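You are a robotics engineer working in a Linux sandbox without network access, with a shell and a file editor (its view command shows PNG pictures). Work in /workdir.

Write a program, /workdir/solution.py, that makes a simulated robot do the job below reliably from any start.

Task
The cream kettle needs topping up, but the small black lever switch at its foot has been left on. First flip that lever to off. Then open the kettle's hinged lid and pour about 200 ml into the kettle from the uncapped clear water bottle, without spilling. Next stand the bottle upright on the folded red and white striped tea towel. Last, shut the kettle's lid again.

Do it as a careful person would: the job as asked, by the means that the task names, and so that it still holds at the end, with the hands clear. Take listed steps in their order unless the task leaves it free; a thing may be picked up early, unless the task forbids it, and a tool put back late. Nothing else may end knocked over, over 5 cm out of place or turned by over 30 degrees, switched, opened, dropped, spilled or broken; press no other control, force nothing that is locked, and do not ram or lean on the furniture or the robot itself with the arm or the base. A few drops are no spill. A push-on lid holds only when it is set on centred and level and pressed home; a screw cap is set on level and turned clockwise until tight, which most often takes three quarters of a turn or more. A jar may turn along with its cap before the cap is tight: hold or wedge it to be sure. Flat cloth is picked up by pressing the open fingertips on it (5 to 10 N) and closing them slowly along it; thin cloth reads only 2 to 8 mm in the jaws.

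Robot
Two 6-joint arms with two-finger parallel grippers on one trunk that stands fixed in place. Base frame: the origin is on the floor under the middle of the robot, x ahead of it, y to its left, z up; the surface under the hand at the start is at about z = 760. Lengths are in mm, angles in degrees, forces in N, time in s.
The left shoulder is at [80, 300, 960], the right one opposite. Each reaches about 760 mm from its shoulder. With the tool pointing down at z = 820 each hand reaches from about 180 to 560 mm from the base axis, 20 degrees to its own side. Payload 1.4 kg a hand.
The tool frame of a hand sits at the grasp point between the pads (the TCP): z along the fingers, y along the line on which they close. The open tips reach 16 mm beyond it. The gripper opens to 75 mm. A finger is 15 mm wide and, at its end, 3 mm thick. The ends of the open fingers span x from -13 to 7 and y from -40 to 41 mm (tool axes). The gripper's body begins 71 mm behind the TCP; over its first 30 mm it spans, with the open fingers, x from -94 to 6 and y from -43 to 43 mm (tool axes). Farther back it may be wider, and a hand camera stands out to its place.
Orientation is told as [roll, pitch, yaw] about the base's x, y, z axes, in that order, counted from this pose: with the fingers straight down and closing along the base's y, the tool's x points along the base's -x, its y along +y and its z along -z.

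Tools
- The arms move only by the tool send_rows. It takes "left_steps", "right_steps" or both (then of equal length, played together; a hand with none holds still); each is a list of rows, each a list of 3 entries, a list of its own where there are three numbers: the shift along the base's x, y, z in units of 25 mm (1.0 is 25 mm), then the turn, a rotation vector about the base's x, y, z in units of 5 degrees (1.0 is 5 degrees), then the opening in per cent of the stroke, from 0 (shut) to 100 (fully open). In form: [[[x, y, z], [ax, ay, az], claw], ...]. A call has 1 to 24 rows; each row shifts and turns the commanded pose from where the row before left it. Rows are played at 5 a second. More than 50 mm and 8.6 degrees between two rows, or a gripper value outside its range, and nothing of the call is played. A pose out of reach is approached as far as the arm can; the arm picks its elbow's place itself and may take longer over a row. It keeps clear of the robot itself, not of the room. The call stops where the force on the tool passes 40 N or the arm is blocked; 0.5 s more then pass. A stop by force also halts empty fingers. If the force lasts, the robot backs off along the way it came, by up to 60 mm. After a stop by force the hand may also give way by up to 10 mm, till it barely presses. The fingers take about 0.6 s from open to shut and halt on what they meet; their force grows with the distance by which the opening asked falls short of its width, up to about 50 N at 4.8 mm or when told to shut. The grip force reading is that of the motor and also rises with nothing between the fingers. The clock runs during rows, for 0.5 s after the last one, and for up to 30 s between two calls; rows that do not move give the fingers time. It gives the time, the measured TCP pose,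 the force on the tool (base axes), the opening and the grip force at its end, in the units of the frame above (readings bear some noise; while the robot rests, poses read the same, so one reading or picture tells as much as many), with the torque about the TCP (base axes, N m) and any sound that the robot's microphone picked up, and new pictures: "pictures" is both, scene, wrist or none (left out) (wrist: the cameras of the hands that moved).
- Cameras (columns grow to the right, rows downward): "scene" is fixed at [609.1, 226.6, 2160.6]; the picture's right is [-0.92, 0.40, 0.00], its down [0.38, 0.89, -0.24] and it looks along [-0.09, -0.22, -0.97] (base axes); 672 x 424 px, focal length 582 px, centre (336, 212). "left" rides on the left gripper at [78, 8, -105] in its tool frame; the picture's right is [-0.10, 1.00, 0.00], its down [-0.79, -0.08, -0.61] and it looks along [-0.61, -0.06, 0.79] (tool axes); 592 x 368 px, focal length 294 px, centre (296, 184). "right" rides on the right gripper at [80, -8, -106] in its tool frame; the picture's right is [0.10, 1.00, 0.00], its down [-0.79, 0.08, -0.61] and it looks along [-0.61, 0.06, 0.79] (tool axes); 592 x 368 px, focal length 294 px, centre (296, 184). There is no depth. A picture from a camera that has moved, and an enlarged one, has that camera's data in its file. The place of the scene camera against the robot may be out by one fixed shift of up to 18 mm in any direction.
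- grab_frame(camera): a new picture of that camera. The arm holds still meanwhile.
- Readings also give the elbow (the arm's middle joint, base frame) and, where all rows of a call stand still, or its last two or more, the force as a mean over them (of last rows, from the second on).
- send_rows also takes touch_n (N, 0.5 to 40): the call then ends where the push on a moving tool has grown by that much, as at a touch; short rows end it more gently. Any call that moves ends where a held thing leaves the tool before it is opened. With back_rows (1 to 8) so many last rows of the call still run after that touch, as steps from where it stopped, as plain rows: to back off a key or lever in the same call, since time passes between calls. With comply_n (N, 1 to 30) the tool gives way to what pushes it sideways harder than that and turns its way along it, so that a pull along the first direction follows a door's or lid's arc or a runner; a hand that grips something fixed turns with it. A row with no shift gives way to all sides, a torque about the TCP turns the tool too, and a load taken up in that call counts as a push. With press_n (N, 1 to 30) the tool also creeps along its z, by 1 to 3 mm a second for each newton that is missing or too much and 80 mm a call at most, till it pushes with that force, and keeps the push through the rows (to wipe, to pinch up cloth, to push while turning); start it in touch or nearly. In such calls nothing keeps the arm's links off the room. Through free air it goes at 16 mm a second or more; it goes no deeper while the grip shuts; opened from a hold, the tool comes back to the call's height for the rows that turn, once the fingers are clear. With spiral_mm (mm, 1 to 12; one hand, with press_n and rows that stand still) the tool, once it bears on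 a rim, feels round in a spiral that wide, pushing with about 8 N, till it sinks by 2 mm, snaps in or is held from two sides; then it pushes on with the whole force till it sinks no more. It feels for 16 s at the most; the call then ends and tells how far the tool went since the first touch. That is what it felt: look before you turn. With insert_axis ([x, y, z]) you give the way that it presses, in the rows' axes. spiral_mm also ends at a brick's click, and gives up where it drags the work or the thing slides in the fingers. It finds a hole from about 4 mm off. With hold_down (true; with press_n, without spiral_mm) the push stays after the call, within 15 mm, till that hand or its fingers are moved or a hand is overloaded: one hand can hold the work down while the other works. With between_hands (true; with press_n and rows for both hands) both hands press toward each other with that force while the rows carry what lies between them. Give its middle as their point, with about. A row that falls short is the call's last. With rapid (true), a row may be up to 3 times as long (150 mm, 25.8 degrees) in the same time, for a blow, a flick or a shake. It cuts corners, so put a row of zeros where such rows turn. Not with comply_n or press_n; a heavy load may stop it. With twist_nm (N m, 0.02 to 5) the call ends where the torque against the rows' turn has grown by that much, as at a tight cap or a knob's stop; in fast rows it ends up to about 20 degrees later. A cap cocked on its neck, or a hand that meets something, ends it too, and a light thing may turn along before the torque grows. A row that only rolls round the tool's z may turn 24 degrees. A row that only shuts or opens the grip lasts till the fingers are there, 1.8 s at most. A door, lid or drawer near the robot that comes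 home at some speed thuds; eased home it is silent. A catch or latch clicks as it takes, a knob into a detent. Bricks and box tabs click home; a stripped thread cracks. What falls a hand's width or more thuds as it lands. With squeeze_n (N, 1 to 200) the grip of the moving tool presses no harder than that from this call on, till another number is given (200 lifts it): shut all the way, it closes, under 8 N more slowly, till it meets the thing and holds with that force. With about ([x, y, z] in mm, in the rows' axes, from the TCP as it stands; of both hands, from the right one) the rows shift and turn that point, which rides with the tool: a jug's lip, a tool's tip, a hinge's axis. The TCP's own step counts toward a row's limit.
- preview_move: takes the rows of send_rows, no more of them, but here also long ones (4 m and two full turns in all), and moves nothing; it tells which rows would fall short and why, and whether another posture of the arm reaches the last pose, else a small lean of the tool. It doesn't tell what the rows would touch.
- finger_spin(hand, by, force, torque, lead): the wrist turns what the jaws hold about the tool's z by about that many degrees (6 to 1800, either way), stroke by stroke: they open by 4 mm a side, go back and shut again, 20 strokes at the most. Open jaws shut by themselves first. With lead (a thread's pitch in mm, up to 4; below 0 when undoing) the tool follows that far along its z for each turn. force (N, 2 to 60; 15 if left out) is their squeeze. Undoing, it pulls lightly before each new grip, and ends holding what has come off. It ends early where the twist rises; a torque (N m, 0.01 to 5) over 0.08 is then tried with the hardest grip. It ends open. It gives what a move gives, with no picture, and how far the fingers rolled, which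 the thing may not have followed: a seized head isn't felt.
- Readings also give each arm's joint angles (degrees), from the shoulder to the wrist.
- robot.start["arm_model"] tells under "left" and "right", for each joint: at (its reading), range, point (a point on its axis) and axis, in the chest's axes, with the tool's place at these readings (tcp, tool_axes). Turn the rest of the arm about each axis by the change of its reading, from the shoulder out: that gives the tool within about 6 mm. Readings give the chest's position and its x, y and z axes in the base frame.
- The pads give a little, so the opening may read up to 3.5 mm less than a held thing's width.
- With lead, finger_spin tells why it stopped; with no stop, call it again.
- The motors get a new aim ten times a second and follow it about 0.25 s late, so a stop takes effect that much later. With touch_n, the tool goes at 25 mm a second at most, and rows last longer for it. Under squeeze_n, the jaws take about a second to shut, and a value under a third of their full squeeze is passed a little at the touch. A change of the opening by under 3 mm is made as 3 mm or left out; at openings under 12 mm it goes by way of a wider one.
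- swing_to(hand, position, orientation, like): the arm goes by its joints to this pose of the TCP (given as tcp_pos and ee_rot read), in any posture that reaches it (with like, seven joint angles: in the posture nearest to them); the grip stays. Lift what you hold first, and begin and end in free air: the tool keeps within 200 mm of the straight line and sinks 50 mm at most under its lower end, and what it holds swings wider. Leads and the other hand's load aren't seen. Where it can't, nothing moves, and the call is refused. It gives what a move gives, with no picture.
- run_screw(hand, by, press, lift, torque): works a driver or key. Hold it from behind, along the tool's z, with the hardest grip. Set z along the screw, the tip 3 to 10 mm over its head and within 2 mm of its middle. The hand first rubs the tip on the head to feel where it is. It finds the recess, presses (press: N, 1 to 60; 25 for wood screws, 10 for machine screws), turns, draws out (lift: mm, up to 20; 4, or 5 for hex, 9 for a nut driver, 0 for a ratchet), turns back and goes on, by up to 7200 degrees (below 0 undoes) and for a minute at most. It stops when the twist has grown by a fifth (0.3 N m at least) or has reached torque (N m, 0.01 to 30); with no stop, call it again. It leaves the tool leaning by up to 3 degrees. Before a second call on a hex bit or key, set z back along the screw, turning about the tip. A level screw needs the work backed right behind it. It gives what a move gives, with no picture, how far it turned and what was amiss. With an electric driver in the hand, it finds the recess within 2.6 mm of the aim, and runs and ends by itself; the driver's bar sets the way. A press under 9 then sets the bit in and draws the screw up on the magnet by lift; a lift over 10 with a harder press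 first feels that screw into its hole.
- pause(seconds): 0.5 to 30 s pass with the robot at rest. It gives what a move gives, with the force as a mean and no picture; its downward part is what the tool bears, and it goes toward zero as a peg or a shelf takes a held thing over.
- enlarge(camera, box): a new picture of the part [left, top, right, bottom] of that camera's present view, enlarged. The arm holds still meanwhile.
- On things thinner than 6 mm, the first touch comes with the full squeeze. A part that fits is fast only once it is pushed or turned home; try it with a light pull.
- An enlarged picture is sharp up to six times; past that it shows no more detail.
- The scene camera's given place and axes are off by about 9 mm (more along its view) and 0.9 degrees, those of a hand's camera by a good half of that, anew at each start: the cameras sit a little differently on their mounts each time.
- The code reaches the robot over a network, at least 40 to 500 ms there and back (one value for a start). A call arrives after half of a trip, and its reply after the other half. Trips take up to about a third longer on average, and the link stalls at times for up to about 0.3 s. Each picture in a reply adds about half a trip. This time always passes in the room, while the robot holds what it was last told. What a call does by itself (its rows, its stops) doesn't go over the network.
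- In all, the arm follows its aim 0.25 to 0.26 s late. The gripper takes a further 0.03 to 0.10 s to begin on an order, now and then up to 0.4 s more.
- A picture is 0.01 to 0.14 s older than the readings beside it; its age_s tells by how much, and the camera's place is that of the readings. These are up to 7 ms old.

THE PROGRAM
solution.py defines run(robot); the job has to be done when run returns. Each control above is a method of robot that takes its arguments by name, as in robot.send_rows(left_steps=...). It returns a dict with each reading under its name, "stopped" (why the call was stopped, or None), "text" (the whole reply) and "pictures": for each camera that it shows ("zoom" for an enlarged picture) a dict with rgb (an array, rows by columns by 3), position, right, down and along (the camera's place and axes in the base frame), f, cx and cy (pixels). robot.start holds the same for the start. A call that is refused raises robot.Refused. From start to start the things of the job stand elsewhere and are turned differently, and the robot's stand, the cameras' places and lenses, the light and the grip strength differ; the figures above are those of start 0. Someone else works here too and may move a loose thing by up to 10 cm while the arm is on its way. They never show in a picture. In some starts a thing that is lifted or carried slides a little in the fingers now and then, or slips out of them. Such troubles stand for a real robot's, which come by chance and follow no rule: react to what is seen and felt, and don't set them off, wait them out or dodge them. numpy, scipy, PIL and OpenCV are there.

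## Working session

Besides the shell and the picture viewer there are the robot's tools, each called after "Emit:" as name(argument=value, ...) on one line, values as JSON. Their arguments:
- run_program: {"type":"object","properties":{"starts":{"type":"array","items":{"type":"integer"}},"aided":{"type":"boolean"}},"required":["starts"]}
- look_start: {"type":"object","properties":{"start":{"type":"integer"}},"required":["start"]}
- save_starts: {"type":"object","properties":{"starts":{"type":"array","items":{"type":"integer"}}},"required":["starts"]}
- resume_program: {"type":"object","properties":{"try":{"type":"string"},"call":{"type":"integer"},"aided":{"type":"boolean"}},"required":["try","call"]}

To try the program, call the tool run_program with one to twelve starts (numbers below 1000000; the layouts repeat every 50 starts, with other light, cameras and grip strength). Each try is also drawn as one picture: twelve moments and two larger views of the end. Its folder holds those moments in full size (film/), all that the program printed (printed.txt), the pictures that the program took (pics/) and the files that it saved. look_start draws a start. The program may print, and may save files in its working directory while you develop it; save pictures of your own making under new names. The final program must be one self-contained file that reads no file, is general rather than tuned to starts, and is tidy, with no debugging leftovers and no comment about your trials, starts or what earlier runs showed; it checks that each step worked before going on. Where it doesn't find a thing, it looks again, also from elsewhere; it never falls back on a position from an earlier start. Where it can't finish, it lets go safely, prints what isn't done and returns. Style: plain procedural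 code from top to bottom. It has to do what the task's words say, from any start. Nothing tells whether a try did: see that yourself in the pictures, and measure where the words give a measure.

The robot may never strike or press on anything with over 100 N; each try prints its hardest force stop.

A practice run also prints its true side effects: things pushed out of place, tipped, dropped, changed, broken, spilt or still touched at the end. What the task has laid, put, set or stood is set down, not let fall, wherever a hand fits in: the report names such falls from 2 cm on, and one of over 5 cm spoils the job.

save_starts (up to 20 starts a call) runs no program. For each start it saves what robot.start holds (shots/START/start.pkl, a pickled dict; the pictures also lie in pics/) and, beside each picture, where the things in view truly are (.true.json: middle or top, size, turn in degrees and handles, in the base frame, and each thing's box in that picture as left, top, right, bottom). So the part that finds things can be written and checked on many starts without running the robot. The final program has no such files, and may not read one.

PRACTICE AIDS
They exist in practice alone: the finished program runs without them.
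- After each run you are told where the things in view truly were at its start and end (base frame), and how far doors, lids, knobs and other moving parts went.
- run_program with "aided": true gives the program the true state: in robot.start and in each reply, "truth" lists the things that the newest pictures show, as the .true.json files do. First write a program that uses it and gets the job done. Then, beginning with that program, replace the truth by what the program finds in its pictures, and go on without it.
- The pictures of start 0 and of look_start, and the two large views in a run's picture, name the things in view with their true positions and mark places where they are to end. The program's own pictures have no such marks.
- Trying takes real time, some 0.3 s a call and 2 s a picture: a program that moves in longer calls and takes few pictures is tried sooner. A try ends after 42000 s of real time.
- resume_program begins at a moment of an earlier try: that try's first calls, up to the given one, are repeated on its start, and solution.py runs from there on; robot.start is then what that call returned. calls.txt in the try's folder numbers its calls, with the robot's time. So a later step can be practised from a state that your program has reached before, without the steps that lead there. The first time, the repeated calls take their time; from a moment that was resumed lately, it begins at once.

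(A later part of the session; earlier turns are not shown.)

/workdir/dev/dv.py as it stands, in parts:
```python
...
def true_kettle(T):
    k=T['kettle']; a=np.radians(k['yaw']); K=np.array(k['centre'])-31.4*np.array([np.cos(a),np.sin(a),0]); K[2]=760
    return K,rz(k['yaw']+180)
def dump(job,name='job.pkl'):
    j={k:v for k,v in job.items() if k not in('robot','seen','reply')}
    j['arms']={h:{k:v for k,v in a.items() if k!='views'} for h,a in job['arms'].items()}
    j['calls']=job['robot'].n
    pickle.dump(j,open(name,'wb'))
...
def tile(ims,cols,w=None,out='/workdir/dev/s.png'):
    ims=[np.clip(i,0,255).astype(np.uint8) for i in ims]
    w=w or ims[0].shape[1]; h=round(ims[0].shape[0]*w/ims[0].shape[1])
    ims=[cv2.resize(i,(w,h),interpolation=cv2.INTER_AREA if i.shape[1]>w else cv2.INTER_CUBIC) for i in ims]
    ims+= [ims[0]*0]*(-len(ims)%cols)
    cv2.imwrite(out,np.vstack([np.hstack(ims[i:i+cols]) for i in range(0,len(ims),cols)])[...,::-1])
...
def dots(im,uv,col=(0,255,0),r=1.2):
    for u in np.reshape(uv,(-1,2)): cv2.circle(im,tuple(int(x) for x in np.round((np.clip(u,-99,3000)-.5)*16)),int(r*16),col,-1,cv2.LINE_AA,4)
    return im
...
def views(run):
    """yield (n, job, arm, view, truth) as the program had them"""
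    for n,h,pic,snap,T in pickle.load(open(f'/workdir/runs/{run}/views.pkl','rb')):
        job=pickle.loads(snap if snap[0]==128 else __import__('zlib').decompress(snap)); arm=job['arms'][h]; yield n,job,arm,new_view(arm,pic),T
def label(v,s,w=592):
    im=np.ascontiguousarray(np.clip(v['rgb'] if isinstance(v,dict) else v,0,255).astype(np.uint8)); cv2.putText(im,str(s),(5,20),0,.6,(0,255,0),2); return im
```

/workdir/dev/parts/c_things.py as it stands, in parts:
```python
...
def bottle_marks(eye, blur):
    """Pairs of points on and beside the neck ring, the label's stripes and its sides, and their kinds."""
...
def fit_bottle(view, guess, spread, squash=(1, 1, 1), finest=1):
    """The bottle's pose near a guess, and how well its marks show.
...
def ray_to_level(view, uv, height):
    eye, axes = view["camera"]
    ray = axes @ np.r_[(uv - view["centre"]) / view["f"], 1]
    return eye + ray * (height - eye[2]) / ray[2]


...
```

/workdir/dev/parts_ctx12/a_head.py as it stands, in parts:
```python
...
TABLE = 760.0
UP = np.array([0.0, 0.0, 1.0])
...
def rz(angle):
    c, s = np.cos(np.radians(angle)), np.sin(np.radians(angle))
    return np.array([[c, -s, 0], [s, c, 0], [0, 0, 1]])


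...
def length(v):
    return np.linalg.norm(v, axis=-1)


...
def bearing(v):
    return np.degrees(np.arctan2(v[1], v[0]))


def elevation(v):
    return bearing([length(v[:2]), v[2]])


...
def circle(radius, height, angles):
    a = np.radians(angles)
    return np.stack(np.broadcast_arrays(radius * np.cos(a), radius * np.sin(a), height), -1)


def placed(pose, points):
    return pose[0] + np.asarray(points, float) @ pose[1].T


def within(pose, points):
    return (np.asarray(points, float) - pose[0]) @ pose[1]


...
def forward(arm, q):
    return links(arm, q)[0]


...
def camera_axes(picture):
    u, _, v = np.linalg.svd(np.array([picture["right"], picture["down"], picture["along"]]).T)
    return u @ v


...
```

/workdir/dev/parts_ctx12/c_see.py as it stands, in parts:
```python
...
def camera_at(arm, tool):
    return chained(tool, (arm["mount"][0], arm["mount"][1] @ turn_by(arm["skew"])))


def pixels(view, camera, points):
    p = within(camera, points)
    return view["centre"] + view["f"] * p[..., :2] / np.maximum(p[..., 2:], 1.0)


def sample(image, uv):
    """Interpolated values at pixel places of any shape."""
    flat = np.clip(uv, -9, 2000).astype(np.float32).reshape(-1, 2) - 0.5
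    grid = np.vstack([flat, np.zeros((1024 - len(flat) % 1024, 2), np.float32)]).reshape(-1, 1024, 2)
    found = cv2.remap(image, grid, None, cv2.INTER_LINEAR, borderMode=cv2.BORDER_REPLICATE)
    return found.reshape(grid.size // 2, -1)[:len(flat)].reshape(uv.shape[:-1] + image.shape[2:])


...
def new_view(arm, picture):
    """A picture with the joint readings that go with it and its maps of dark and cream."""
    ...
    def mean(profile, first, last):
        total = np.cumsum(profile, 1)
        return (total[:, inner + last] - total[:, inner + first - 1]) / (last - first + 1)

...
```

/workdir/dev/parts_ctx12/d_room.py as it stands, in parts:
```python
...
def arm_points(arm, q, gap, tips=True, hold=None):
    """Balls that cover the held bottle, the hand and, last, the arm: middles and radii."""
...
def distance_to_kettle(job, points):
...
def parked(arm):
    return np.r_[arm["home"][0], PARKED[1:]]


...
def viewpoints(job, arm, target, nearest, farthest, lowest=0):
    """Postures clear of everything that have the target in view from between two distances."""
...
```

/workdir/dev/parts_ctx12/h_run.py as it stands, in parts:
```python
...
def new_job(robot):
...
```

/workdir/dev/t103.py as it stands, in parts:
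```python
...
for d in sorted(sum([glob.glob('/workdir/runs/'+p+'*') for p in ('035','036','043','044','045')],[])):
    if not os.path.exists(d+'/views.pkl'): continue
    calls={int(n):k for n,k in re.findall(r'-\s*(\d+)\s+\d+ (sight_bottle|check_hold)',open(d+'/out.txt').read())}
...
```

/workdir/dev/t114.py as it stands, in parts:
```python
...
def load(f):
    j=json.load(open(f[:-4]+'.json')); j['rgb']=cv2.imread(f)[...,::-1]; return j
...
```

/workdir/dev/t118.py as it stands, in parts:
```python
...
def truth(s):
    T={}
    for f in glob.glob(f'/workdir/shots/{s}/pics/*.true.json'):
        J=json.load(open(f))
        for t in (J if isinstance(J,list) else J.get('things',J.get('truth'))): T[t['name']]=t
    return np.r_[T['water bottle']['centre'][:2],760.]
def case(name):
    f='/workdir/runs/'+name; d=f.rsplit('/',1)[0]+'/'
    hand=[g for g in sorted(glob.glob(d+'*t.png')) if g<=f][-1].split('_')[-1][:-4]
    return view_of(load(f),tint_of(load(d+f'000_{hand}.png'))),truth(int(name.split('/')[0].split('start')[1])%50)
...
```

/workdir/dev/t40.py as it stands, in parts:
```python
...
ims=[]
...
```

View /workdir/runs/059_start25003/film.png

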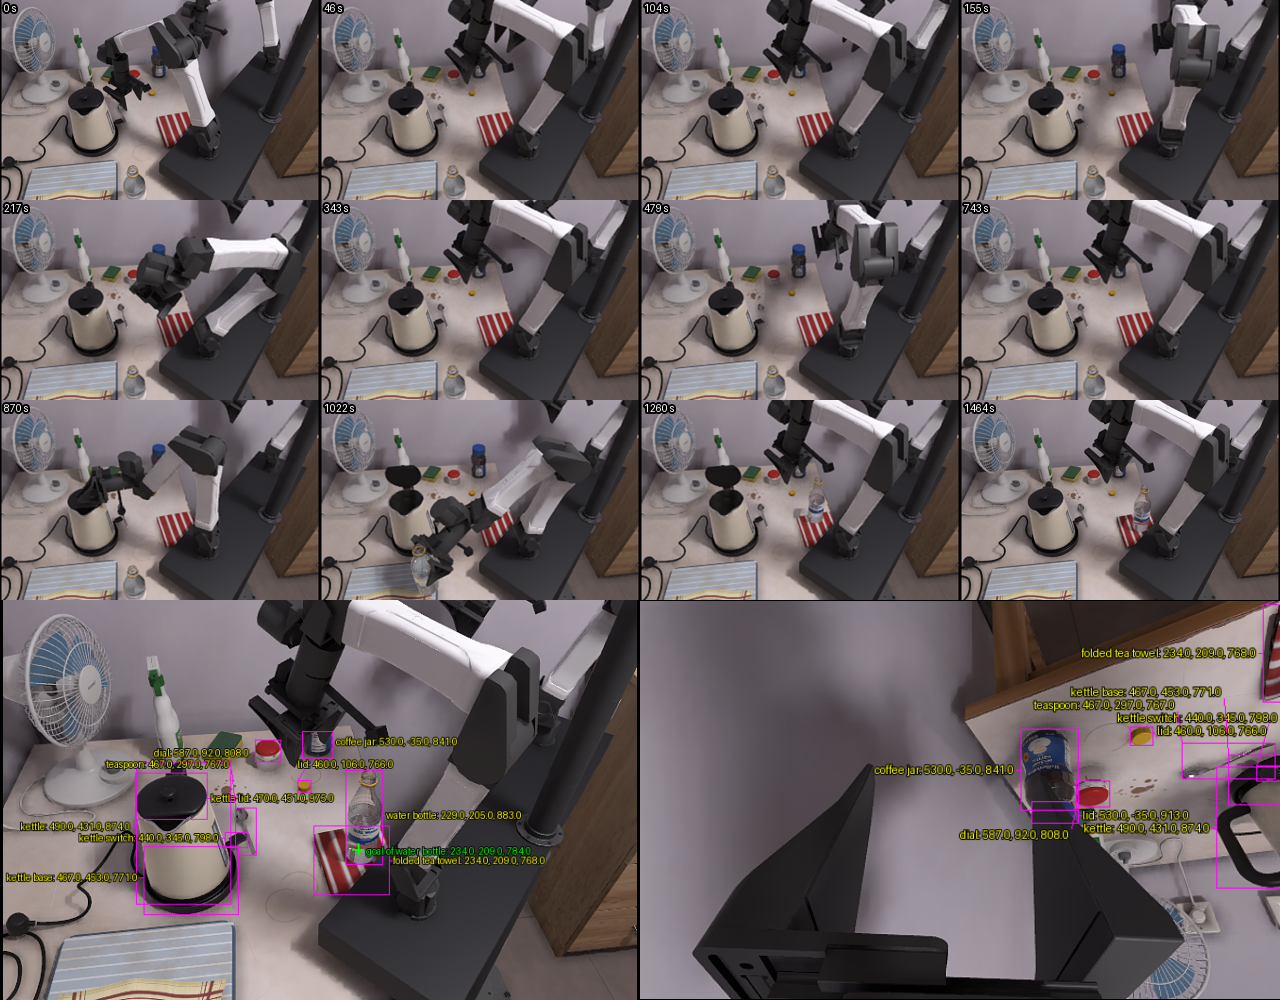

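```bash
cd /workdir/runs/059_start25003; head -c 600 calls.txt; echo; awk '{print $3,$4}' calls.txt | cut -c1-30| sort | uniq -c | sort -rn | head; grep -n -i "squeeze\|left the\|slip\|stop" calls.txt | cut -c1-220 | head -70; ls pics | wc -l
```

```text
1 2.1 s send_rows
2 4.1 s send_rows
3 6.3 s send_rows
4 8.3 s send_rows
5 10.7 s send_rows
6 10.9 s grab_frame
7 13.7 s send_rows
8 16.0 s send_rows
9 16.4 s grab_frame
10 21.9 s send_rows
11 22.1 s grab_frame
12 26.7 s send_rows
13 30.9 s send_rows
14 31.2 s grab_frame
15 35.9 s send_rows
16 40.2 s send_rows
17 40.5 s grab_frame
18 45.5 s send_rows
19 50.0 s send_rows
20 50.2 s grab_frame
21 53.2 s send_rows
22 53.5 s grab_frame
23 57.7 s send_rows
24 62.6 s send_rows
25 62.9 s grab_frame
26 66.5 s send_rows
27 66.9 s grab_frame
28 71.5 s send_rows
29 73.2 s send_rows
30 73.5 s grab_frame
31 
    421 s send_rows
    160 s enlarge
    156 s grab_frame
638
```

```bash
cd /workdir/dev; export OMP_NUM_THREADS=1; cat > t124.py <<'EOF'
from t118 import *
run=sys.argv[1]; d=f'/workdir/runs/{run}/pics/'; foot=truth(int(run.split('start')[1])%50); ims=[]; line=''
for f in sorted(glob.glob(d+'*.png'))[3:]:
    n=os.path.basename(f)[:-4]
    if int(n[:3])>int(sys.argv[2]): break
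    j=json.load(open(f[:-4]+'.json')); cam=(np.array(j['position']),camera_axes(j)); p=within(cam,foot+np.array([[0,0,198],[0,0,64],[0,0,130]]))
    uv=p[:,:2]/p[:,2:]*j['f']+[j['cx'],j['cy']]; inside=(p[:,2]>0)&(uv>0).all(1)&(uv<[592,368]).all(1)
    if 'zoom' in n:
        if inside[2] and length(uv[2]-[296,184])<150:
            v,_=case(run+'/pics/'+n+'.png'); c=[]
            for dz in (-15,0,15):
                p,sh=dv.fit_bottle(v,(foot+dz*UP,rz(bearing(foot-v['camera'][0]))),[25,25,20,3,3,0],finest=2); c.append(dv.fit_bottle(v,p,[20,4,14,3,3,0],finest=2))
            p,sh=max(c,key=lambda c:c[1]@[1,1,1,.25])
            line+=f' [Z{n[:3]} {sh} el{round(elevation(cam[0]-foot-90*UP))} d{round(length(cam[0]-foot))}]'; ims.append(label(v,n))
        else: line+=' z'
    else:
        line+=f'\n{n} {cam[0].round()} ring{uv[0].round() if inside[0] else "-"}'
print(line); tile(ims[:16],4,320)
EOF
python3 t124.py 059_start25003 560
```

```text
007_left [ 240.  222. 1129.] ring-
011_right [ 222. -190. 1127.] ring-
014_right [ 167. -118. 1156.] ring[283. 282.]
018_right [ 243. -200. 1147.] ring[390.  22.]
022_right [ 325.  -33. 1246.] ring[278. 291.]
026_right [ 247.   16. 1142.] ring-
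029_right [ 170. -120. 1142.] ring-
033_left [ 173.  365. 1148.] ring-
035_left [ 348.  301. 1155.] ring-
039_left [ 216.  147. 1066.] ring-
042_left [ 176.  362. 1150.] ring-
047_left [ 187.  270. 1154.] ring[487. 350.]
050_left [ 272.  304. 1242.] ring[496. 330.]
054_right [ 218. -158. 1061.] ring[482. 217.] z z
059_right [ 268. -103. 1063.] ring[488. 233.] z z
065_left [ 249.  410. 1067.] ring- z
069_left [ 192.  272. 1149.] ring- z z
075_left [ 156.  204. 1065.] ring- z z
079_left [ 157.  203. 1154.] ring- z z
085_right [ 177. -243. 1062.] ring[585. 228.] z z
089_right [ 179. -243. 1152.] ring[575. 245.] z z
095_left [ 171.  111. 1066.] ring- z
099_left [ 168.  113. 1154.] ring- z
104_right [ 193. -306. 1155.] ring[569. 277.] z z
108_right [ 267. -356. 1062.] ring[450. 252.] z
113_right [ 271. -101. 1064.] ring[517. 211.] z z
117_right [ 271. -101. 1155.] ring[503. 219.] z z
123_left [ 157.  203. 1064.] ring- z z
128_left [ 196.  334. 1153.] ring- z z
133_right [ 211.  -51. 1156.] ring[394. 183.] z z
138_right [ 246.   14. 1148.] ring[393.  23.] z
143_left [ 186.  271. 1154.] ring[425. 354.]
145_left [ 187.  339. 1150.] ring[537. 365.] z z
151_left [ 180.  230. 1067.] ring- z z
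155_left [ 213.  145. 1063.] ring- z z
160_right [ 246. -205. 1060.] ring- z
164_right [ 247. -202. 1154.] ring- z z
169_left [ 270.  244. 1063.] ring- z z
173_left [ 269.  246. 1152.] ring- z z
179_right [ 326.  -49. 1068.] ring- z z
183_right [ 273. -102. 1152.] ring- z z
189_right [ 174. -125. 1060.] ring[457. 214.] z z
193_right [ 211.  -57. 1065.] ring[480. 232.] z z
199_left [ 193.  294. 1154.] ring- z
204_left [ 176.  237. 1152.] ring- z z
210_left [ 210.   40. 1152.] ring-
212_left [ 208.   44. 1064.] ring-
215_right [ 162. -129. 1062.] ring-
218_right [ 183. -275. 1153.] ring- z z
223_left [ 248.  193. 1065.] ring- z z
227_left [ 248.  191. 1152.] ring- z z
233_right [ 246. -202. 1060.] ring- z z
237_right [ 312. -163. 1064.] ring- z z
242_right [ 265. -253. 1065.] ring- z z
249_right [ 382.   20. 1159.] ring-
253_left [270. 241. 909.] ring-
256_left [267. 240. 896.] ring-
258_left [ 178.  369. 1061.] ring-
260_left [176. 360. 982.] ring-
262_left [ 199.  302. 1149.] ring-
264_left [277. 301. 985.] ring-
270_right [378.  18. 909.] ring[272. 323.]
272_right [380.  20. 984.] ring[268. 327.]
274_right [430.  73. 910.] ring[274. 328.]
276_right [376.  15. 903.] ring[269. 325.]
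278_right [376.  21. 988.] ring[268. 327.]
281_right [432.  75. 913.] ring[275. 331.]
286_left [ 212.  145. 1062.] ring- z z
290_left [ 270.   88. 1064.] ring- z
295_right [ 243. -202. 1065.] ring- z z
299_right [ 176. -240. 1160.] ring- z z
304_right [ 176. -243. 1065.] ring- z z
308_right [ 176. -242. 1155.] ring- z z
313_left [ 213.  148. 1064.] ring- z z
318_left [ 156.  202. 1153.] ring- z z
323_right [ 213. -156. 1068.] ring[482. 213.] z z
327_right [ 269.  -99. 1068.] ring[490. 233.] z z
332_left [ 245.  408. 1065.] ring- z
336_left [ 195.  296. 1150.] ring- z z
341_right [ 246. -202. 1065.] ring- z z
345_right [ 244. -201. 1158.] ring- z z
350_left [ 248.  191. 1063.] ring- z z
354_left [ 157.  203. 1066.] ring- z z
360_left [ 169.  112. 1062.] ring- z
363_left [ 168.  115. 1151.] ring- z
367_right [ 196. -304. 1158.] ring[571. 276.] z z
371_right [ 265. -356. 1067.] ring[455. 250.] z
375_right [ 246. -202. 1068.] ring- z z
380_right [ 313. -162. 1066.] ring- z z
385_left [ 247.  192. 1064.] ring- z z
389_left [ 246.  192. 1150.] ring- z z
394_right [ 216.  -52. 1158.] ring[400. 186.] z z
398_right [ 249.   19. 1148.] ring[400.  20.] z
403_left [ 186.  270. 1156.] ring[425. 354.]
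407_left [ 190.  329. 1149.] ring-
410_right [ 271. -103. 1064.] ring[503. 218.] z z
414_right [ 212.  -53. 1156.] ring[548. 209.] [Z415 [0.96 0.43 0.47 0.9 ] el27 d727]
419_left [193. 294. 977.] ring-
437_left [190. 336. 983.] ring- z
442_left [ 182.  335. 1155.] ring[289. 117.] [Z443 [0.71 0.19 0.08 0.68] el54 d453]
447_right [ 213.  -49. 1151.] ring[305. 130.]
449_right [ 211.  -50. 1151.] ring[280. 158.]
453_right [ 216. -157. 1066.] ring[483. 217.] z z
457_right [ 269.  -99. 1068.] ring[495. 233.] z z
462_left [ 249.  407. 1064.] ring- z
465_left [ 196.  296. 1150.] ring- z z
470_left [ 155.  202. 1066.] ring- z z
474_left [ 157.  202. 1151.] ring- z z
480_right [ 176. -244. 1069.] ring[586. 228.] z z
484_right [ 178. -239. 1155.] ring[571. 242.] z z
489_left [ 167.  112. 1064.] ring- z
492_left [ 168.  113. 1152.] ring- z
496_right [ 196. -305. 1158.] ring[571. 276.] z z
500_right [ 266. -357. 1069.] ring[454. 251.] z
504_right [ 245. -201. 1065.] ring- z z
509_right [ 246. -202. 1158.] ring- z z
514_left [ 248.  190. 1063.] ring- z z
518_left [ 248.  189. 1152.] ring- z z
523_right [ 214.  -52. 1158.] ring[399. 185.] z z
527_right [ 248.   17. 1149.] ring[400.  20.] z z
532_left [ 184.  270. 1153.] ring[422. 355.]
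537_left [ 188.  328. 1150.] ring-
540_right [ 272. -102. 1067.] ring[503. 212.] z z
544_right [ 210.  -56. 1156.] ring[546. 214.] [Z545 [0.97 0.42 0.48 0.91] el27 d729]
548_left [269. 242. 906.] ring-
```

```bash
cd /workdir/dev; export OMP_NUM_THREADS=1; cat > t125.py <<'EOF'
from t118 import *
run=sys.argv[1]; d=f'/workdir/runs/{run}/pics/'; ims=[]
for n in sys.argv[2:]:
    f=glob.glob(d+f'{int(n):03d}_*.png')[0]; v,foot=case(f[14:]); im=label(v,os.path.basename(f))
    if 'zoom' in f:
        aim=ray_to_level(v,np.array(v['rgb'].shape[1::-1])/2,TABLE+130)
        for fin in (1,2):
            p,sh=dv.fit_bottle(v,(aim-130*UP,rz(bearing(aim-v['camera'][0]))),[15,8,8,.5,.5,0],finest=fin); print(n,fin,p[0],sh)
        on,be,k=bottle_marks(within(p,v['camera'][0]),1.0); dots(im,pixels(v,v['camera'],placed(p,on)))
    ims.append(im)
tile(ims,3,480)
EOF
python3 t125.py 059_start25003 242 243 244 286 287 288 133 134 135 143 145 403
```

```text
243 1 [483.97 -60.41 755.53] [0.56 0.01 0.08 0.17]
243 2 [488.26 -55.03 751.35] [0.71 0.07 0.04 0.3 ]
244 1 [484.3  -58.58 754.73] [0.61 0.02 0.02 0.24]
244 2 [488.77 -54.31 750.41] [0.71 0.07 0.03 0.31]
287 1 [ 730.74 -171.96  753.22] [ 0.    0.12 -0.02  0.49]
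287 2 [ 730.74 -171.96  753.22] [ 0.    0.12 -0.02  0.49]
288 1 [ 738.67 -177.33  749.07] [ 0.    0.12 -0.01  0.51]
288 2 [ 738.67 -177.33  749.07] [ 0.    0.12 -0.01  0.51]
134 1 [581.57 314.58 765.24] [ 0.    0.01 -0.    0.52]
134 2 [581.4  315.21 763.02] [0.   0.   0.   0.54]
135 1 [573.38 342.31 760.55] [0.   0.01 0.01 0.44]
135 2 [568.92 337.29 764.49] [0.   0.01 0.01 0.44]
```

View /workdir/dev/s.png

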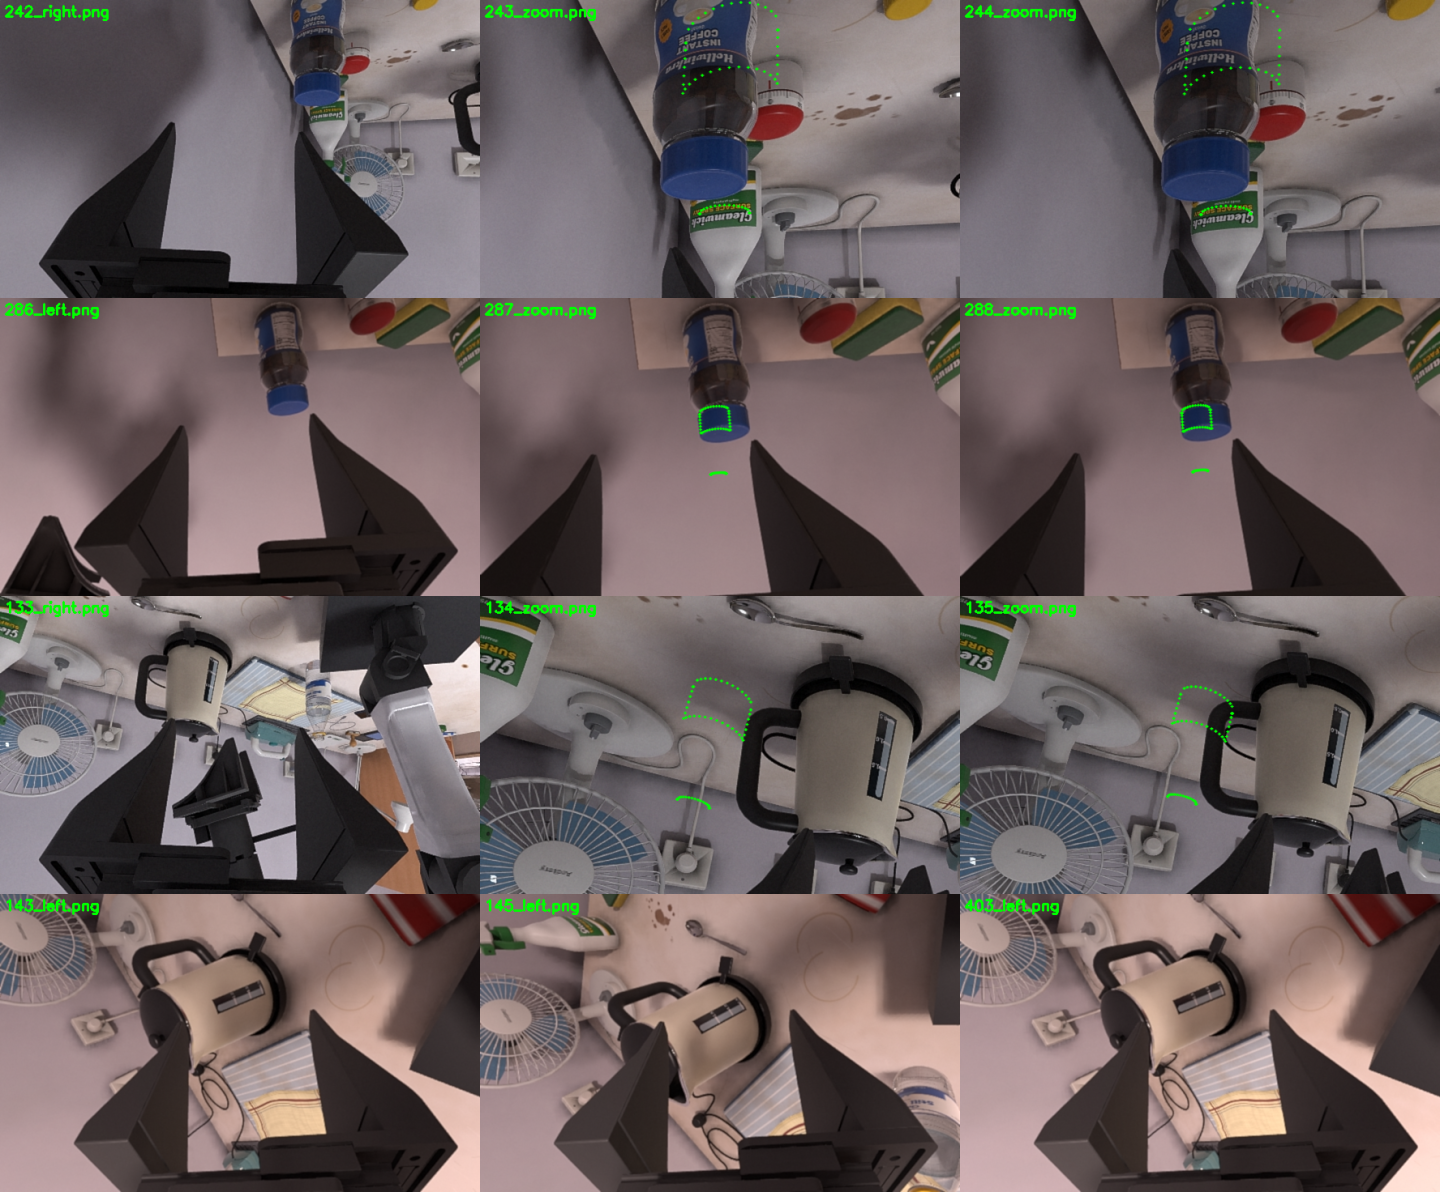

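```bash
cd /workdir/dev; export OMP_NUM_THREADS=1; sed -n '/^def pose_seeing/,/^def /p;/^def look_closely/,/^def /p;/^def new_view/,/^def /p;/^def look(/,/^def /p' parts/*.py; cat > t126.py <<'EOF'
from t118 import *
class R: pass
def mkjob(s):
    r=R(); r.start=pickle.load(open(f'/workdir/shots/{s}/start.pkl','rb')); job=new_job(r); T={}
    for f in glob.glob(f'/workdir/shots/{s}/pics/*.true.json'):
        J=json.load(open(f))
        for t in (J if isinstance(J,list) else J.get('things',J.get('truth'))): T[t['name']]=t
    job['kettle']=true_kettle(T)
    for a in job['arms'].values(): a['resting']=arm_points(a,parked(a),75)
    return job,T
if __name__=='__main__':
  job,T=mkjob(3)
  for place in [(400, 150), (380, -120), (350, 380), (600, 150), (400, -300), (600, -150), (180, 520), (180, -520),(161,554),(200,580),(250,550)]:
    t=np.r_[place,TABLE+160]
    print(place,{h:[tuple(camera_at(a,forward(a,q))[0].round().astype(int).tolist()) for q in viewpoints(job,a,t,250,650)][:5] for h,a in job['arms'].items()})
  P=np.array([truth(s)[:2] for s in range(50)]); print(P[np.argsort(P[:,1])].round().astype(int).tolist())
EOF
python3 t126.py
```

```text
def new_view(arm, picture):
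    """A picture with the joint readings that go with it and its maps of dark and cream."""
    rgb = picture["rgb"].astype(np.float32)
    view = dict(rgb=rgb, f=picture["f"], centre=np.array([picture["cx"], picture["cy"]], float),
                read=arm["read"] + arm["slack"], camera=camera_at(arm, tool_now(arm)))
    view["free"] = free_of_hand(arm, view)
    smooth = np.log(cv2.GaussianBlur(rgb, (0, 0), 1.0) + 8)
    light = cv2.GaussianBlur(rgb.mean(2), (0, 0), 0.6)
    bright = np.percentile(light, 85)
    tones = smooth[..., :2] - smooth[..., 1:]
    if arm["tint"] is None:
        arm["tint"] = np.median(tones[light > bright], axis=0)
    view["red"], view["yellow"] = np.moveaxis(tones - arm["tint"], 2, 0)
    view["light"] = light / bright
    view["dark"] = soft((0.42 - view["light"]) / 0.04)
    view["cream"] = (soft((view["yellow"] - 0.03) / 0.012) * soft((0.17 - view["yellow"]) / 0.015)
                     * (1 - view["dark"]))
    return view


def look(job, arm):
def look(job, arm):
    view = new_view(arm, job["robot"].grab_frame(camera=arm["hand"])["pictures"][arm["hand"]])
    if arm["gap"] > STROKE - 1:
        arm["brightest"] = np.maximum(arm["brightest"], view["rgb"].max(2))
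        arm["lens"] = dict(f=view["f"], centre=view["centre"], free=cv2.blur(view["free"], (25, 25)))
    return view


def look_closely(job, arm, point, radius):
def look_closely(job, arm, point, radius):
    """An enlarged picture of the ball about a point."""
    camera = camera_at(arm, tool_now(arm))
    size = 2 * arm["lens"]["centre"]
    half = arm["lens"]["f"] * radius / within(camera, point)[2]
    half = np.clip(half, size[1] / 12, size[1] / 2) * size / size[1]
    middle = np.clip(pixels(arm["lens"], camera, point), half, size - half)
    box = [int(x) for x in np.r_[middle - half, middle + half]]
    return new_view(arm, job["robot"].enlarge(camera=arm["hand"], box=box)["pictures"]["zoom"])


def measure_mount(arm):
def pose_seeing(arm, eye, target, roll=0.0):
    """The tool pose with the camera at eye and the target in the clear part of its picture."""
    sight = target - eye
    axes = pointing(bearing(sight), -elevation(sight), roll) @ ry(27)
    return eye - axes @ arm["mount"][0], axes


# ---------------------------------------------------------------- finding the kettle

def kettle_radius(height):
(400, 150) {'left': [(152, 208, 1150), (173, 235, 1150), (173, 235, 1150), (173, 235, 1150), (186, 266, 1150)], 'right': [(190, -300, 1150), (186, -266, 1150), (173, -235, 1150), (173, -235, 1150), (152, -208, 1150)]}
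(380, -120) {'left': [(152, 208, 1060), (152, 208, 1150), (152, 208, 1150), (152, 208, 1150), (173, 235, 1150)], 'right': [(190, -300, 1150), (186, -266, 1150), (186, -266, 1150), (173, -235, 1150), (173, -235, 1150)]}
(350, 380) {'left': [(190, 300, 1150), (186, 334, 1150), (186, 334, 1150), (173, 365, 1150), (270, 300, 1150)], 'right': [(263, -246, 1060), (242, -195, 1060), (242, -195, 1150), (208, -152, 1060), (208, -152, 1150)]}
(600, 150) {'left': [(152, 208, 1150), (173, 235, 1150), (173, 235, 1150), (186, 266, 1150), (186, 266, 1150)], 'right': [(186, -266, 1150), (186, -266, 1150), (173, -235, 1150), (173, -235, 1150), (152, -208, 1150)]}
(400, -300) {'left': [(152, 208, 1060), (152, 208, 1150), (152, 208, 1150), (152, 208, 1150), (152, 208, 1240)], 'right': [(186, -334, 1150), (190, -300, 1150), (242, -195, 1240), (165, -118, 1060)]}
(600, -150) {'left': [(152, 208, 1060), (152, 208, 1150), (152, 208, 1150), (173, 235, 1150), (173, 235, 1150)], 'right': [(173, -365, 1150), (186, -334, 1150), (186, -334, 1240), (190, -300, 1150), (190, -300, 1240)]}
(180, 520) {'left': [(190, 300, 1150), (186, 334, 1150), (173, 365, 1150)], 'right': [(265, -95, 1060), (205, -49, 1060), (205, -49, 1150), (205, -49, 1150), (205, -49, 1150)]}
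(180, -520) {'left': [(205, 49, 1060), (205, 49, 1150), (205, 49, 1150), (205, 49, 1150), (265, 95, 1060)], 'right': []}
(161, 554) {'left': [(190, 300, 1150), (186, 334, 1150), (173, 365, 1150)], 'right': [(205, -49, 1060), (205, -49, 1150), (205, -49, 1150), (205, -49, 1150), (322, -38, 1060)]}
(200, 580) {'left': [(190, 300, 1150), (186, 334, 1150), (173, 365, 1150), (242, 405, 1150), (242, 405, 1240)], 'right': [(205, -49, 1060), (322, -38, 1060), (245, 20, 1240), (378, 18, 1150)]}
(250, 550) {'left': [(186, 266, 1150), (190, 300, 1150), (186, 334, 1150), (173, 365, 1150), (263, 354, 1240)], 'right': [(205, -49, 1060), (205, -49, 1150), (205, -49, 1150), (205, -49, 1150), (322, -38, 1060)]}
[[354, -28], [415, -6], [354, 46], [305, 48], [327, 53], [329, 54], [387, 62], [349, 73], [297, 89], [425, 92], [401, 95], [362, 99], [401, 110], [352, 111], [422, 118], [539, 119], [393, 130], [541, 144], [284, 148], [413, 151], [421, 159], [504, 159], [457, 166], [453, 167], [478, 167], [426, 171], [352, 175], [400, 181], [360, 181], [541, 182], [429, 187], [409, 198], [525, 198], [534, 203], [395, 207], [431, 211], [342, 215], [410, 216], [379, 222], [341, 224], [450, 229], [417, 238], [421, 238], [493, 240], [355, 248], [526, 251], [381, 254], [520, 255], [500, 289], [161, 554]]
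```

```bash
cd /workdir/dev; export OMP_NUM_THREADS=1; ls /workdir/runs/*/views.pkl | wc -l; ls -la /workdir/runs/0[345]*/views.pkl | awk '{print $5,$9}' | sed 's#/workdir/runs/##;s#/views.pkl##' | tr '\n' ';'; cat > t127.py <<'EOF'
# harsher false set + label band statistics
from t118 import *
part=int(sys.argv[1]); out=[]; rng=np.random.default_rng(1)
E=[(d[0],d[1]) for d in D if d[1]!='side']+[('058_start21017/pics/%s_zoom.png'%n,'true') for n in(344,373)]
seen=[]
for f in sorted(glob.glob('/workdir/runs/059_start25003/pics/*zoom.png')):
    j=json.load(open(f[:-4]+'.json')); n=int(os.path.basename(f)[:3]); key=np.r_[j['position'],j['cx']/5,j['cy']/5]
    if n<546 and (n in(415,443,545) or not any(length(key-k)<10 for k in seen)): seen.append(key); E.append((f[14:],'true' if n in(415,443,545) else 'false'))
def band(v,p):
    a=bearing(within(p,v['camera'][0])); A,Z=np.meshgrid(a+np.linspace(-60,60,13),np.linspace(70,106,9))
    uv=pixels(v,v['camera'],placed(p,circle(32,Z,A))); fr=sample(v['free'],uv)>.5
    y,r,l=(sample(v[k],uv)[fr] for k in('yellow','red','light'))
    return np.array([y,r,l])
for name,lab in E[part::2]:
    v,foot=case(name)
    if lab=='true':
        c=[]
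        for dz in (-15,0,15):
            p,sh=dv.fit_bottle(v,(foot+dz*UP,rz(bearing(foot-v['camera'][0]))),[25,25,20,3,3,0],finest=2); c.append(dv.fit_bottle(v,p,[20,4,14,3,3,0],finest=2))
        c=[max(c,key=lambda c:c[1]@[1,1,1,.25])]
    else:
        aim=ray_to_level(v,np.array(v['rgb'].shape[1::-1])/2,TABLE+130); g=(aim-130*UP,rz(bearing(aim-v['camera'][0])))
        c=[dv.fit_bottle(v,g,s,finest=2) for s in([15,8,8,.5,.5,0],[30,25,20,4,4,0],[60,15,30,3,3,0])]
        c=[x for x in c if length((x[0][0]-foot)[:2])>80]
    for p,sh in c: out.append((name,lab,p,sh,band(v,p)))
pickle.dump(out,open(f'vg{part}.pkl','wb'))
EOF
time (python3 t127.py 0 & python3 t127.py 1; wait)
```

```text
51
158532411 035_start14;142148756 035_start18;139746373 035_start23;156581060 035_start24;163792584 035_start5;139744970 035_start8;142151390 036_start27;156578518 036_start29;156577073 036_start30;149368338 036_start31;178227249 036_start40;33771760 037_start33;36061107 037_start36;32353542 037_start38;32892658 037_start49;30961759 037_start79;31038635 037_start90;16267196 038_start40;2323165 039_start40;2323187 040_start40;9300204 041_start40;9299635 042_start40;62470156 043_start25;48105603 043_start34;50131913 043_start39;60426802 043_start48;61639799 043_start53;56783821 043_start82;57730440 044_start67;53993037 044_start83;57146421 044_start86;51010589 044_start88;74408354 044_start94;56164407 044_start95;50849547 045_start95;9232956 046_start94;3072418 047_start95;138000363 048_start103;55209624 048_start117;56497446 048_start132;58634047 048_start144;64737673 048_start145;49842883 048_start149;148898689 057_start18003;113105507 057_start19003;
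real	2m38.159s
user	4m34.818s
sys	0m34.216s
```

```bash
cd /workdir/dev; cat > t128.py <<'EOF'
import pickle,numpy as np
np.set_printoptions(precision=2,suppress=True,linewidth=200)
O=pickle.load(open('vg0.pkl','rb'))+pickle.load(open('vg1.pkl','rb'))
def feat(o):
    y,r,l=o[4] if o[4].size else np.zeros((3,1)); return np.r_[o[3],np.median(y),np.median(r),np.median(l),np.percentile(l,75),np.mean((abs(y)<.2)&(abs(r)<.2)&(l>.45))]
def spot(s): return s[0]>.35 and s[1]+s[2]>.3 and min(s[2:4])>.15
T=np.array([feat(o) for o in O if o[1]=='true']); print(len(T),len(O)-len(T),'s0 s1 s2 s3 y r l l75 white')
for q in(0,1,2,5,10,50,90,100): print(q,np.percentile(T,q,axis=0))
print('false accepted')
for o in O:
    if o[1]=='false' and spot(o[3]*1.25): print(o[0],o[2][0].round(),feat(o))
print('true weak')
for o in O:
    f=feat(o)
    if o[1]=='true' and (f[1]<.17 or f[2]<.17 or f[-1]<.5): print(o[0],f)
EOF
python3 t128.py
```

```text
173 769 s0 s1 s2 s3 y r l l75 white
0 [ 0.65 -0.11  0.08  0.33 -0.08 -0.04  0.55  0.6   0.58]
1 [ 0.7   0.    0.12  0.35 -0.04 -0.04  0.57  0.61  0.66]
2 [ 0.73  0.08  0.19  0.37 -0.03 -0.03  0.59  0.62  0.67]
5 [ 0.74  0.09  0.23  0.47 -0.03 -0.03  0.61  0.64  0.68]
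10 [ 0.77  0.2   0.29  0.5  -0.03 -0.03  0.63  0.67  0.7 ]
50 [ 0.88  0.34  0.43  0.67 -0.01 -0.    0.7   0.78  0.9 ]
90 [0.94 0.49 0.54 0.9  0.   0.01 0.79 0.93 0.96]
100 [0.99 0.66 0.59 1.   0.01 0.02 1.02 1.09 0.97]
false accepted
048_start103/pics/238_zoom.png [480. -92. 754.] [ 0.9   0.09  0.18  0.75 -0.24 -0.09  0.4   0.6   0.34]
055_start18003/pics/158_zoom.png [181. 469. 767.] [ 0.69  0.01  0.28  0.29 -0.01 -0.03  0.75  0.92  0.76]
059_start25003/pics/243_zoom.png [ 480. -101.  754.] [ 0.89  0.07  0.19  0.79 -0.25 -0.11  0.41  0.6   0.32]
059_start25003/pics/243_zoom.png [484. -95. 757.] [ 0.6   0.06  0.42  0.67 -0.26 -0.07  0.41  0.63  0.34]
050_start210/pics/120_zoom.png [370. 154. 754.] [ 1.    0.    0.26  0.54 -0.02 -0.02  0.61  0.65  0.91]
true weak
053_start6026/pics/052_zoom.png [ 0.95  0.    0.5   0.64 -0.01 -0.02  0.75  0.85  0.92]
058_start20003/pics/130_zoom.png [ 0.76  0.2   0.09  0.67 -0.02 -0.02  0.62  0.92  0.79]
043_start53/pics/091_zoom.png [ 0.83  0.14  0.33  0.68 -0.02 -0.03  0.65  0.89  0.71]
048_start103/pics/290_zoom.png [ 0.83  0.12  0.33  0.64 -0.02 -0.02  0.66  0.88  0.72]
054_start9037/pics/044_zoom.png [ 0.98  0.09  0.52  0.57 -0.    0.01  0.74  0.77  0.94]
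055_start16044/pics/333_zoom.png [ 0.77  0.17  0.3   0.82 -0.01  0.01  0.67  0.74  0.96]
058_start21017/pics/373_zoom.png [ 0.92  0.09  0.18  0.66 -0.02  0.01  0.68  0.75  0.78]
059_start25003/pics/443_zoom.png [ 0.71  0.19  0.08  0.68 -0.02 -0.02  0.63  0.92  0.83]
035_start24/pics/213_zoom.png [0.94 0.   0.32 0.67 0.01 0.   0.81 0.9  0.91]
053_start1016/pics/066_zoom.png [ 0.84  0.26  0.13  0.43 -0.02 -0.01  0.75  0.81  0.81]
058_start21017/pics/259_zoom.png [ 0.93  0.08  0.19  0.64 -0.02  0.01  0.67  0.75  0.77]
043_start39/pics/049_zoom.png [ 0.95 -0.11  0.49  0.8  -0.01 -0.02  0.69  0.91  0.72]
043_start48/pics/054_zoom.png [ 0.91  0.08  0.21  0.57 -0.03  0.    0.58  0.65  0.67]
044_start67/pics/244_zoom.png [ 0.94  0.08  0.31  0.81 -0.03 -0.    0.67  0.73  0.76]
048_start117/pics/237_zoom.png [ 0.93  0.09  0.28  0.78 -0.03  0.    0.68  0.75  0.76]
058_start21017/pics/344_zoom.png [ 0.94  0.08  0.2   0.65 -0.02  0.    0.68  0.75  0.77]
```

```bash
cd /workdir/dev; export OMP_NUM_THREADS=1; cat > t129.py <<'EOF'
# dataset of calibrated wide views that have the standing bottle in the frame
from t118 import *
import zlib
out=[]
runs=[os.path.basename(os.path.dirname(f)) for f in sorted(glob.glob('/workdir/runs/*/views.pkl')) if f.split('/')[3][:3] in('043','044','048','057','037','036')]
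for run in runs:
    foot=truth(int(run.split('start')[1])%50); seen=[]; mine=[]
    for n,h,pic,snap,T in pickle.load(open(f'/workdir/runs/{run}/views.pkl','rb')):
        if pic['f']>330 or n<35 or pic['position'][2]<960: continue
        job=pickle.loads(snap if snap[0]==128 else zlib.decompress(snap)); arm=job['arms'][h]
        if any(a['hold'] is not None for a in job['arms'].values()): break
        if arm['gap']<70: continue
        key=np.r_[pic['position'],100*np.array(pic['along'])]
        if any(length(key-k)<25 for k in seen): continue
        seen.append(key)
        try: v=new_view(arm,pic)
        except Exception as e: print(run,e); break
        P=foot+np.array([[0,0,198],[0,0,64],[0,0,110]]); uv=pixels(v,v['camera'],P)
        line=np.linspace(foot+90*UP,v['camera'][0],60)
        if (within(v['camera'],P)[:,2]>0).all() and sample(v['free'],uv).min()>.9 and distance_to_kettle(job,line).min()>25:
            mine.append(dict(run=run,n=n,rgb=pic['rgb'],f=v['f'],centre=v['centre'],camera=v['camera'],free=v['free']>.5,tint=arm['tint'],foot=foot))
    out+=mine if '03' in run[-2:] or run.endswith('53') else mine[:7]; print(run,len(mine),end='; ')
pickle.dump(out,open('wide.pkl','wb')); print(len(out))
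EOF
time python3 t129.py
```

```text
Traceback (most recent call last):
  File "/workdir/dev/t129.py", line 9, in <module>
    if pic['f']>330 or n<35 or pic['position'][2]<960: continue
                               ~~~^^^^^^^^^^^^
KeyError: 'position'

real	0m0.842s
user	0m0.348s
sys	0m0.132s
```

```bash
cd /workdir/dev; export OMP_NUM_THREADS=1; sed -i "s/ or pic\['position'\]\[2\]<960: continue/: continue/; s/key=np.r_\[pic\['position'\],100\*np.array(pic\['along'\])\]/cam=camera_at(arm,tool_now(arm)); key=np.r_[cam[0],100*cam[1][:,2]]\n        if cam[0][2]<960: continue/" t129.py; time python3 t129.py
```

```text
036_start27 5; 036_start29 5; 036_start30 4; 036_start31 3; 036_start40 5; 037_start33 5; 037_start36 5; 037_start38 4; 037_start49 4; 037_start79 4; 037_start90 5; 043_start25 9; 043_start34 6; 043_start39 6; 043_start48 10; 043_start53 4; 043_start82 6; 044_start67 4; 044_start83 5; 044_start86 6; 044_start88 5; 044_start94 6; 044_start95 3; 048_start103 12; 048_start117 4; 048_start132 5; 048_start144 4; 048_start145 4; 048_start149 4; 057_start18003 12; 057_start19003 10; 169
real	0m14.930s
user	0m8.051s
sys	0m1.467s
```

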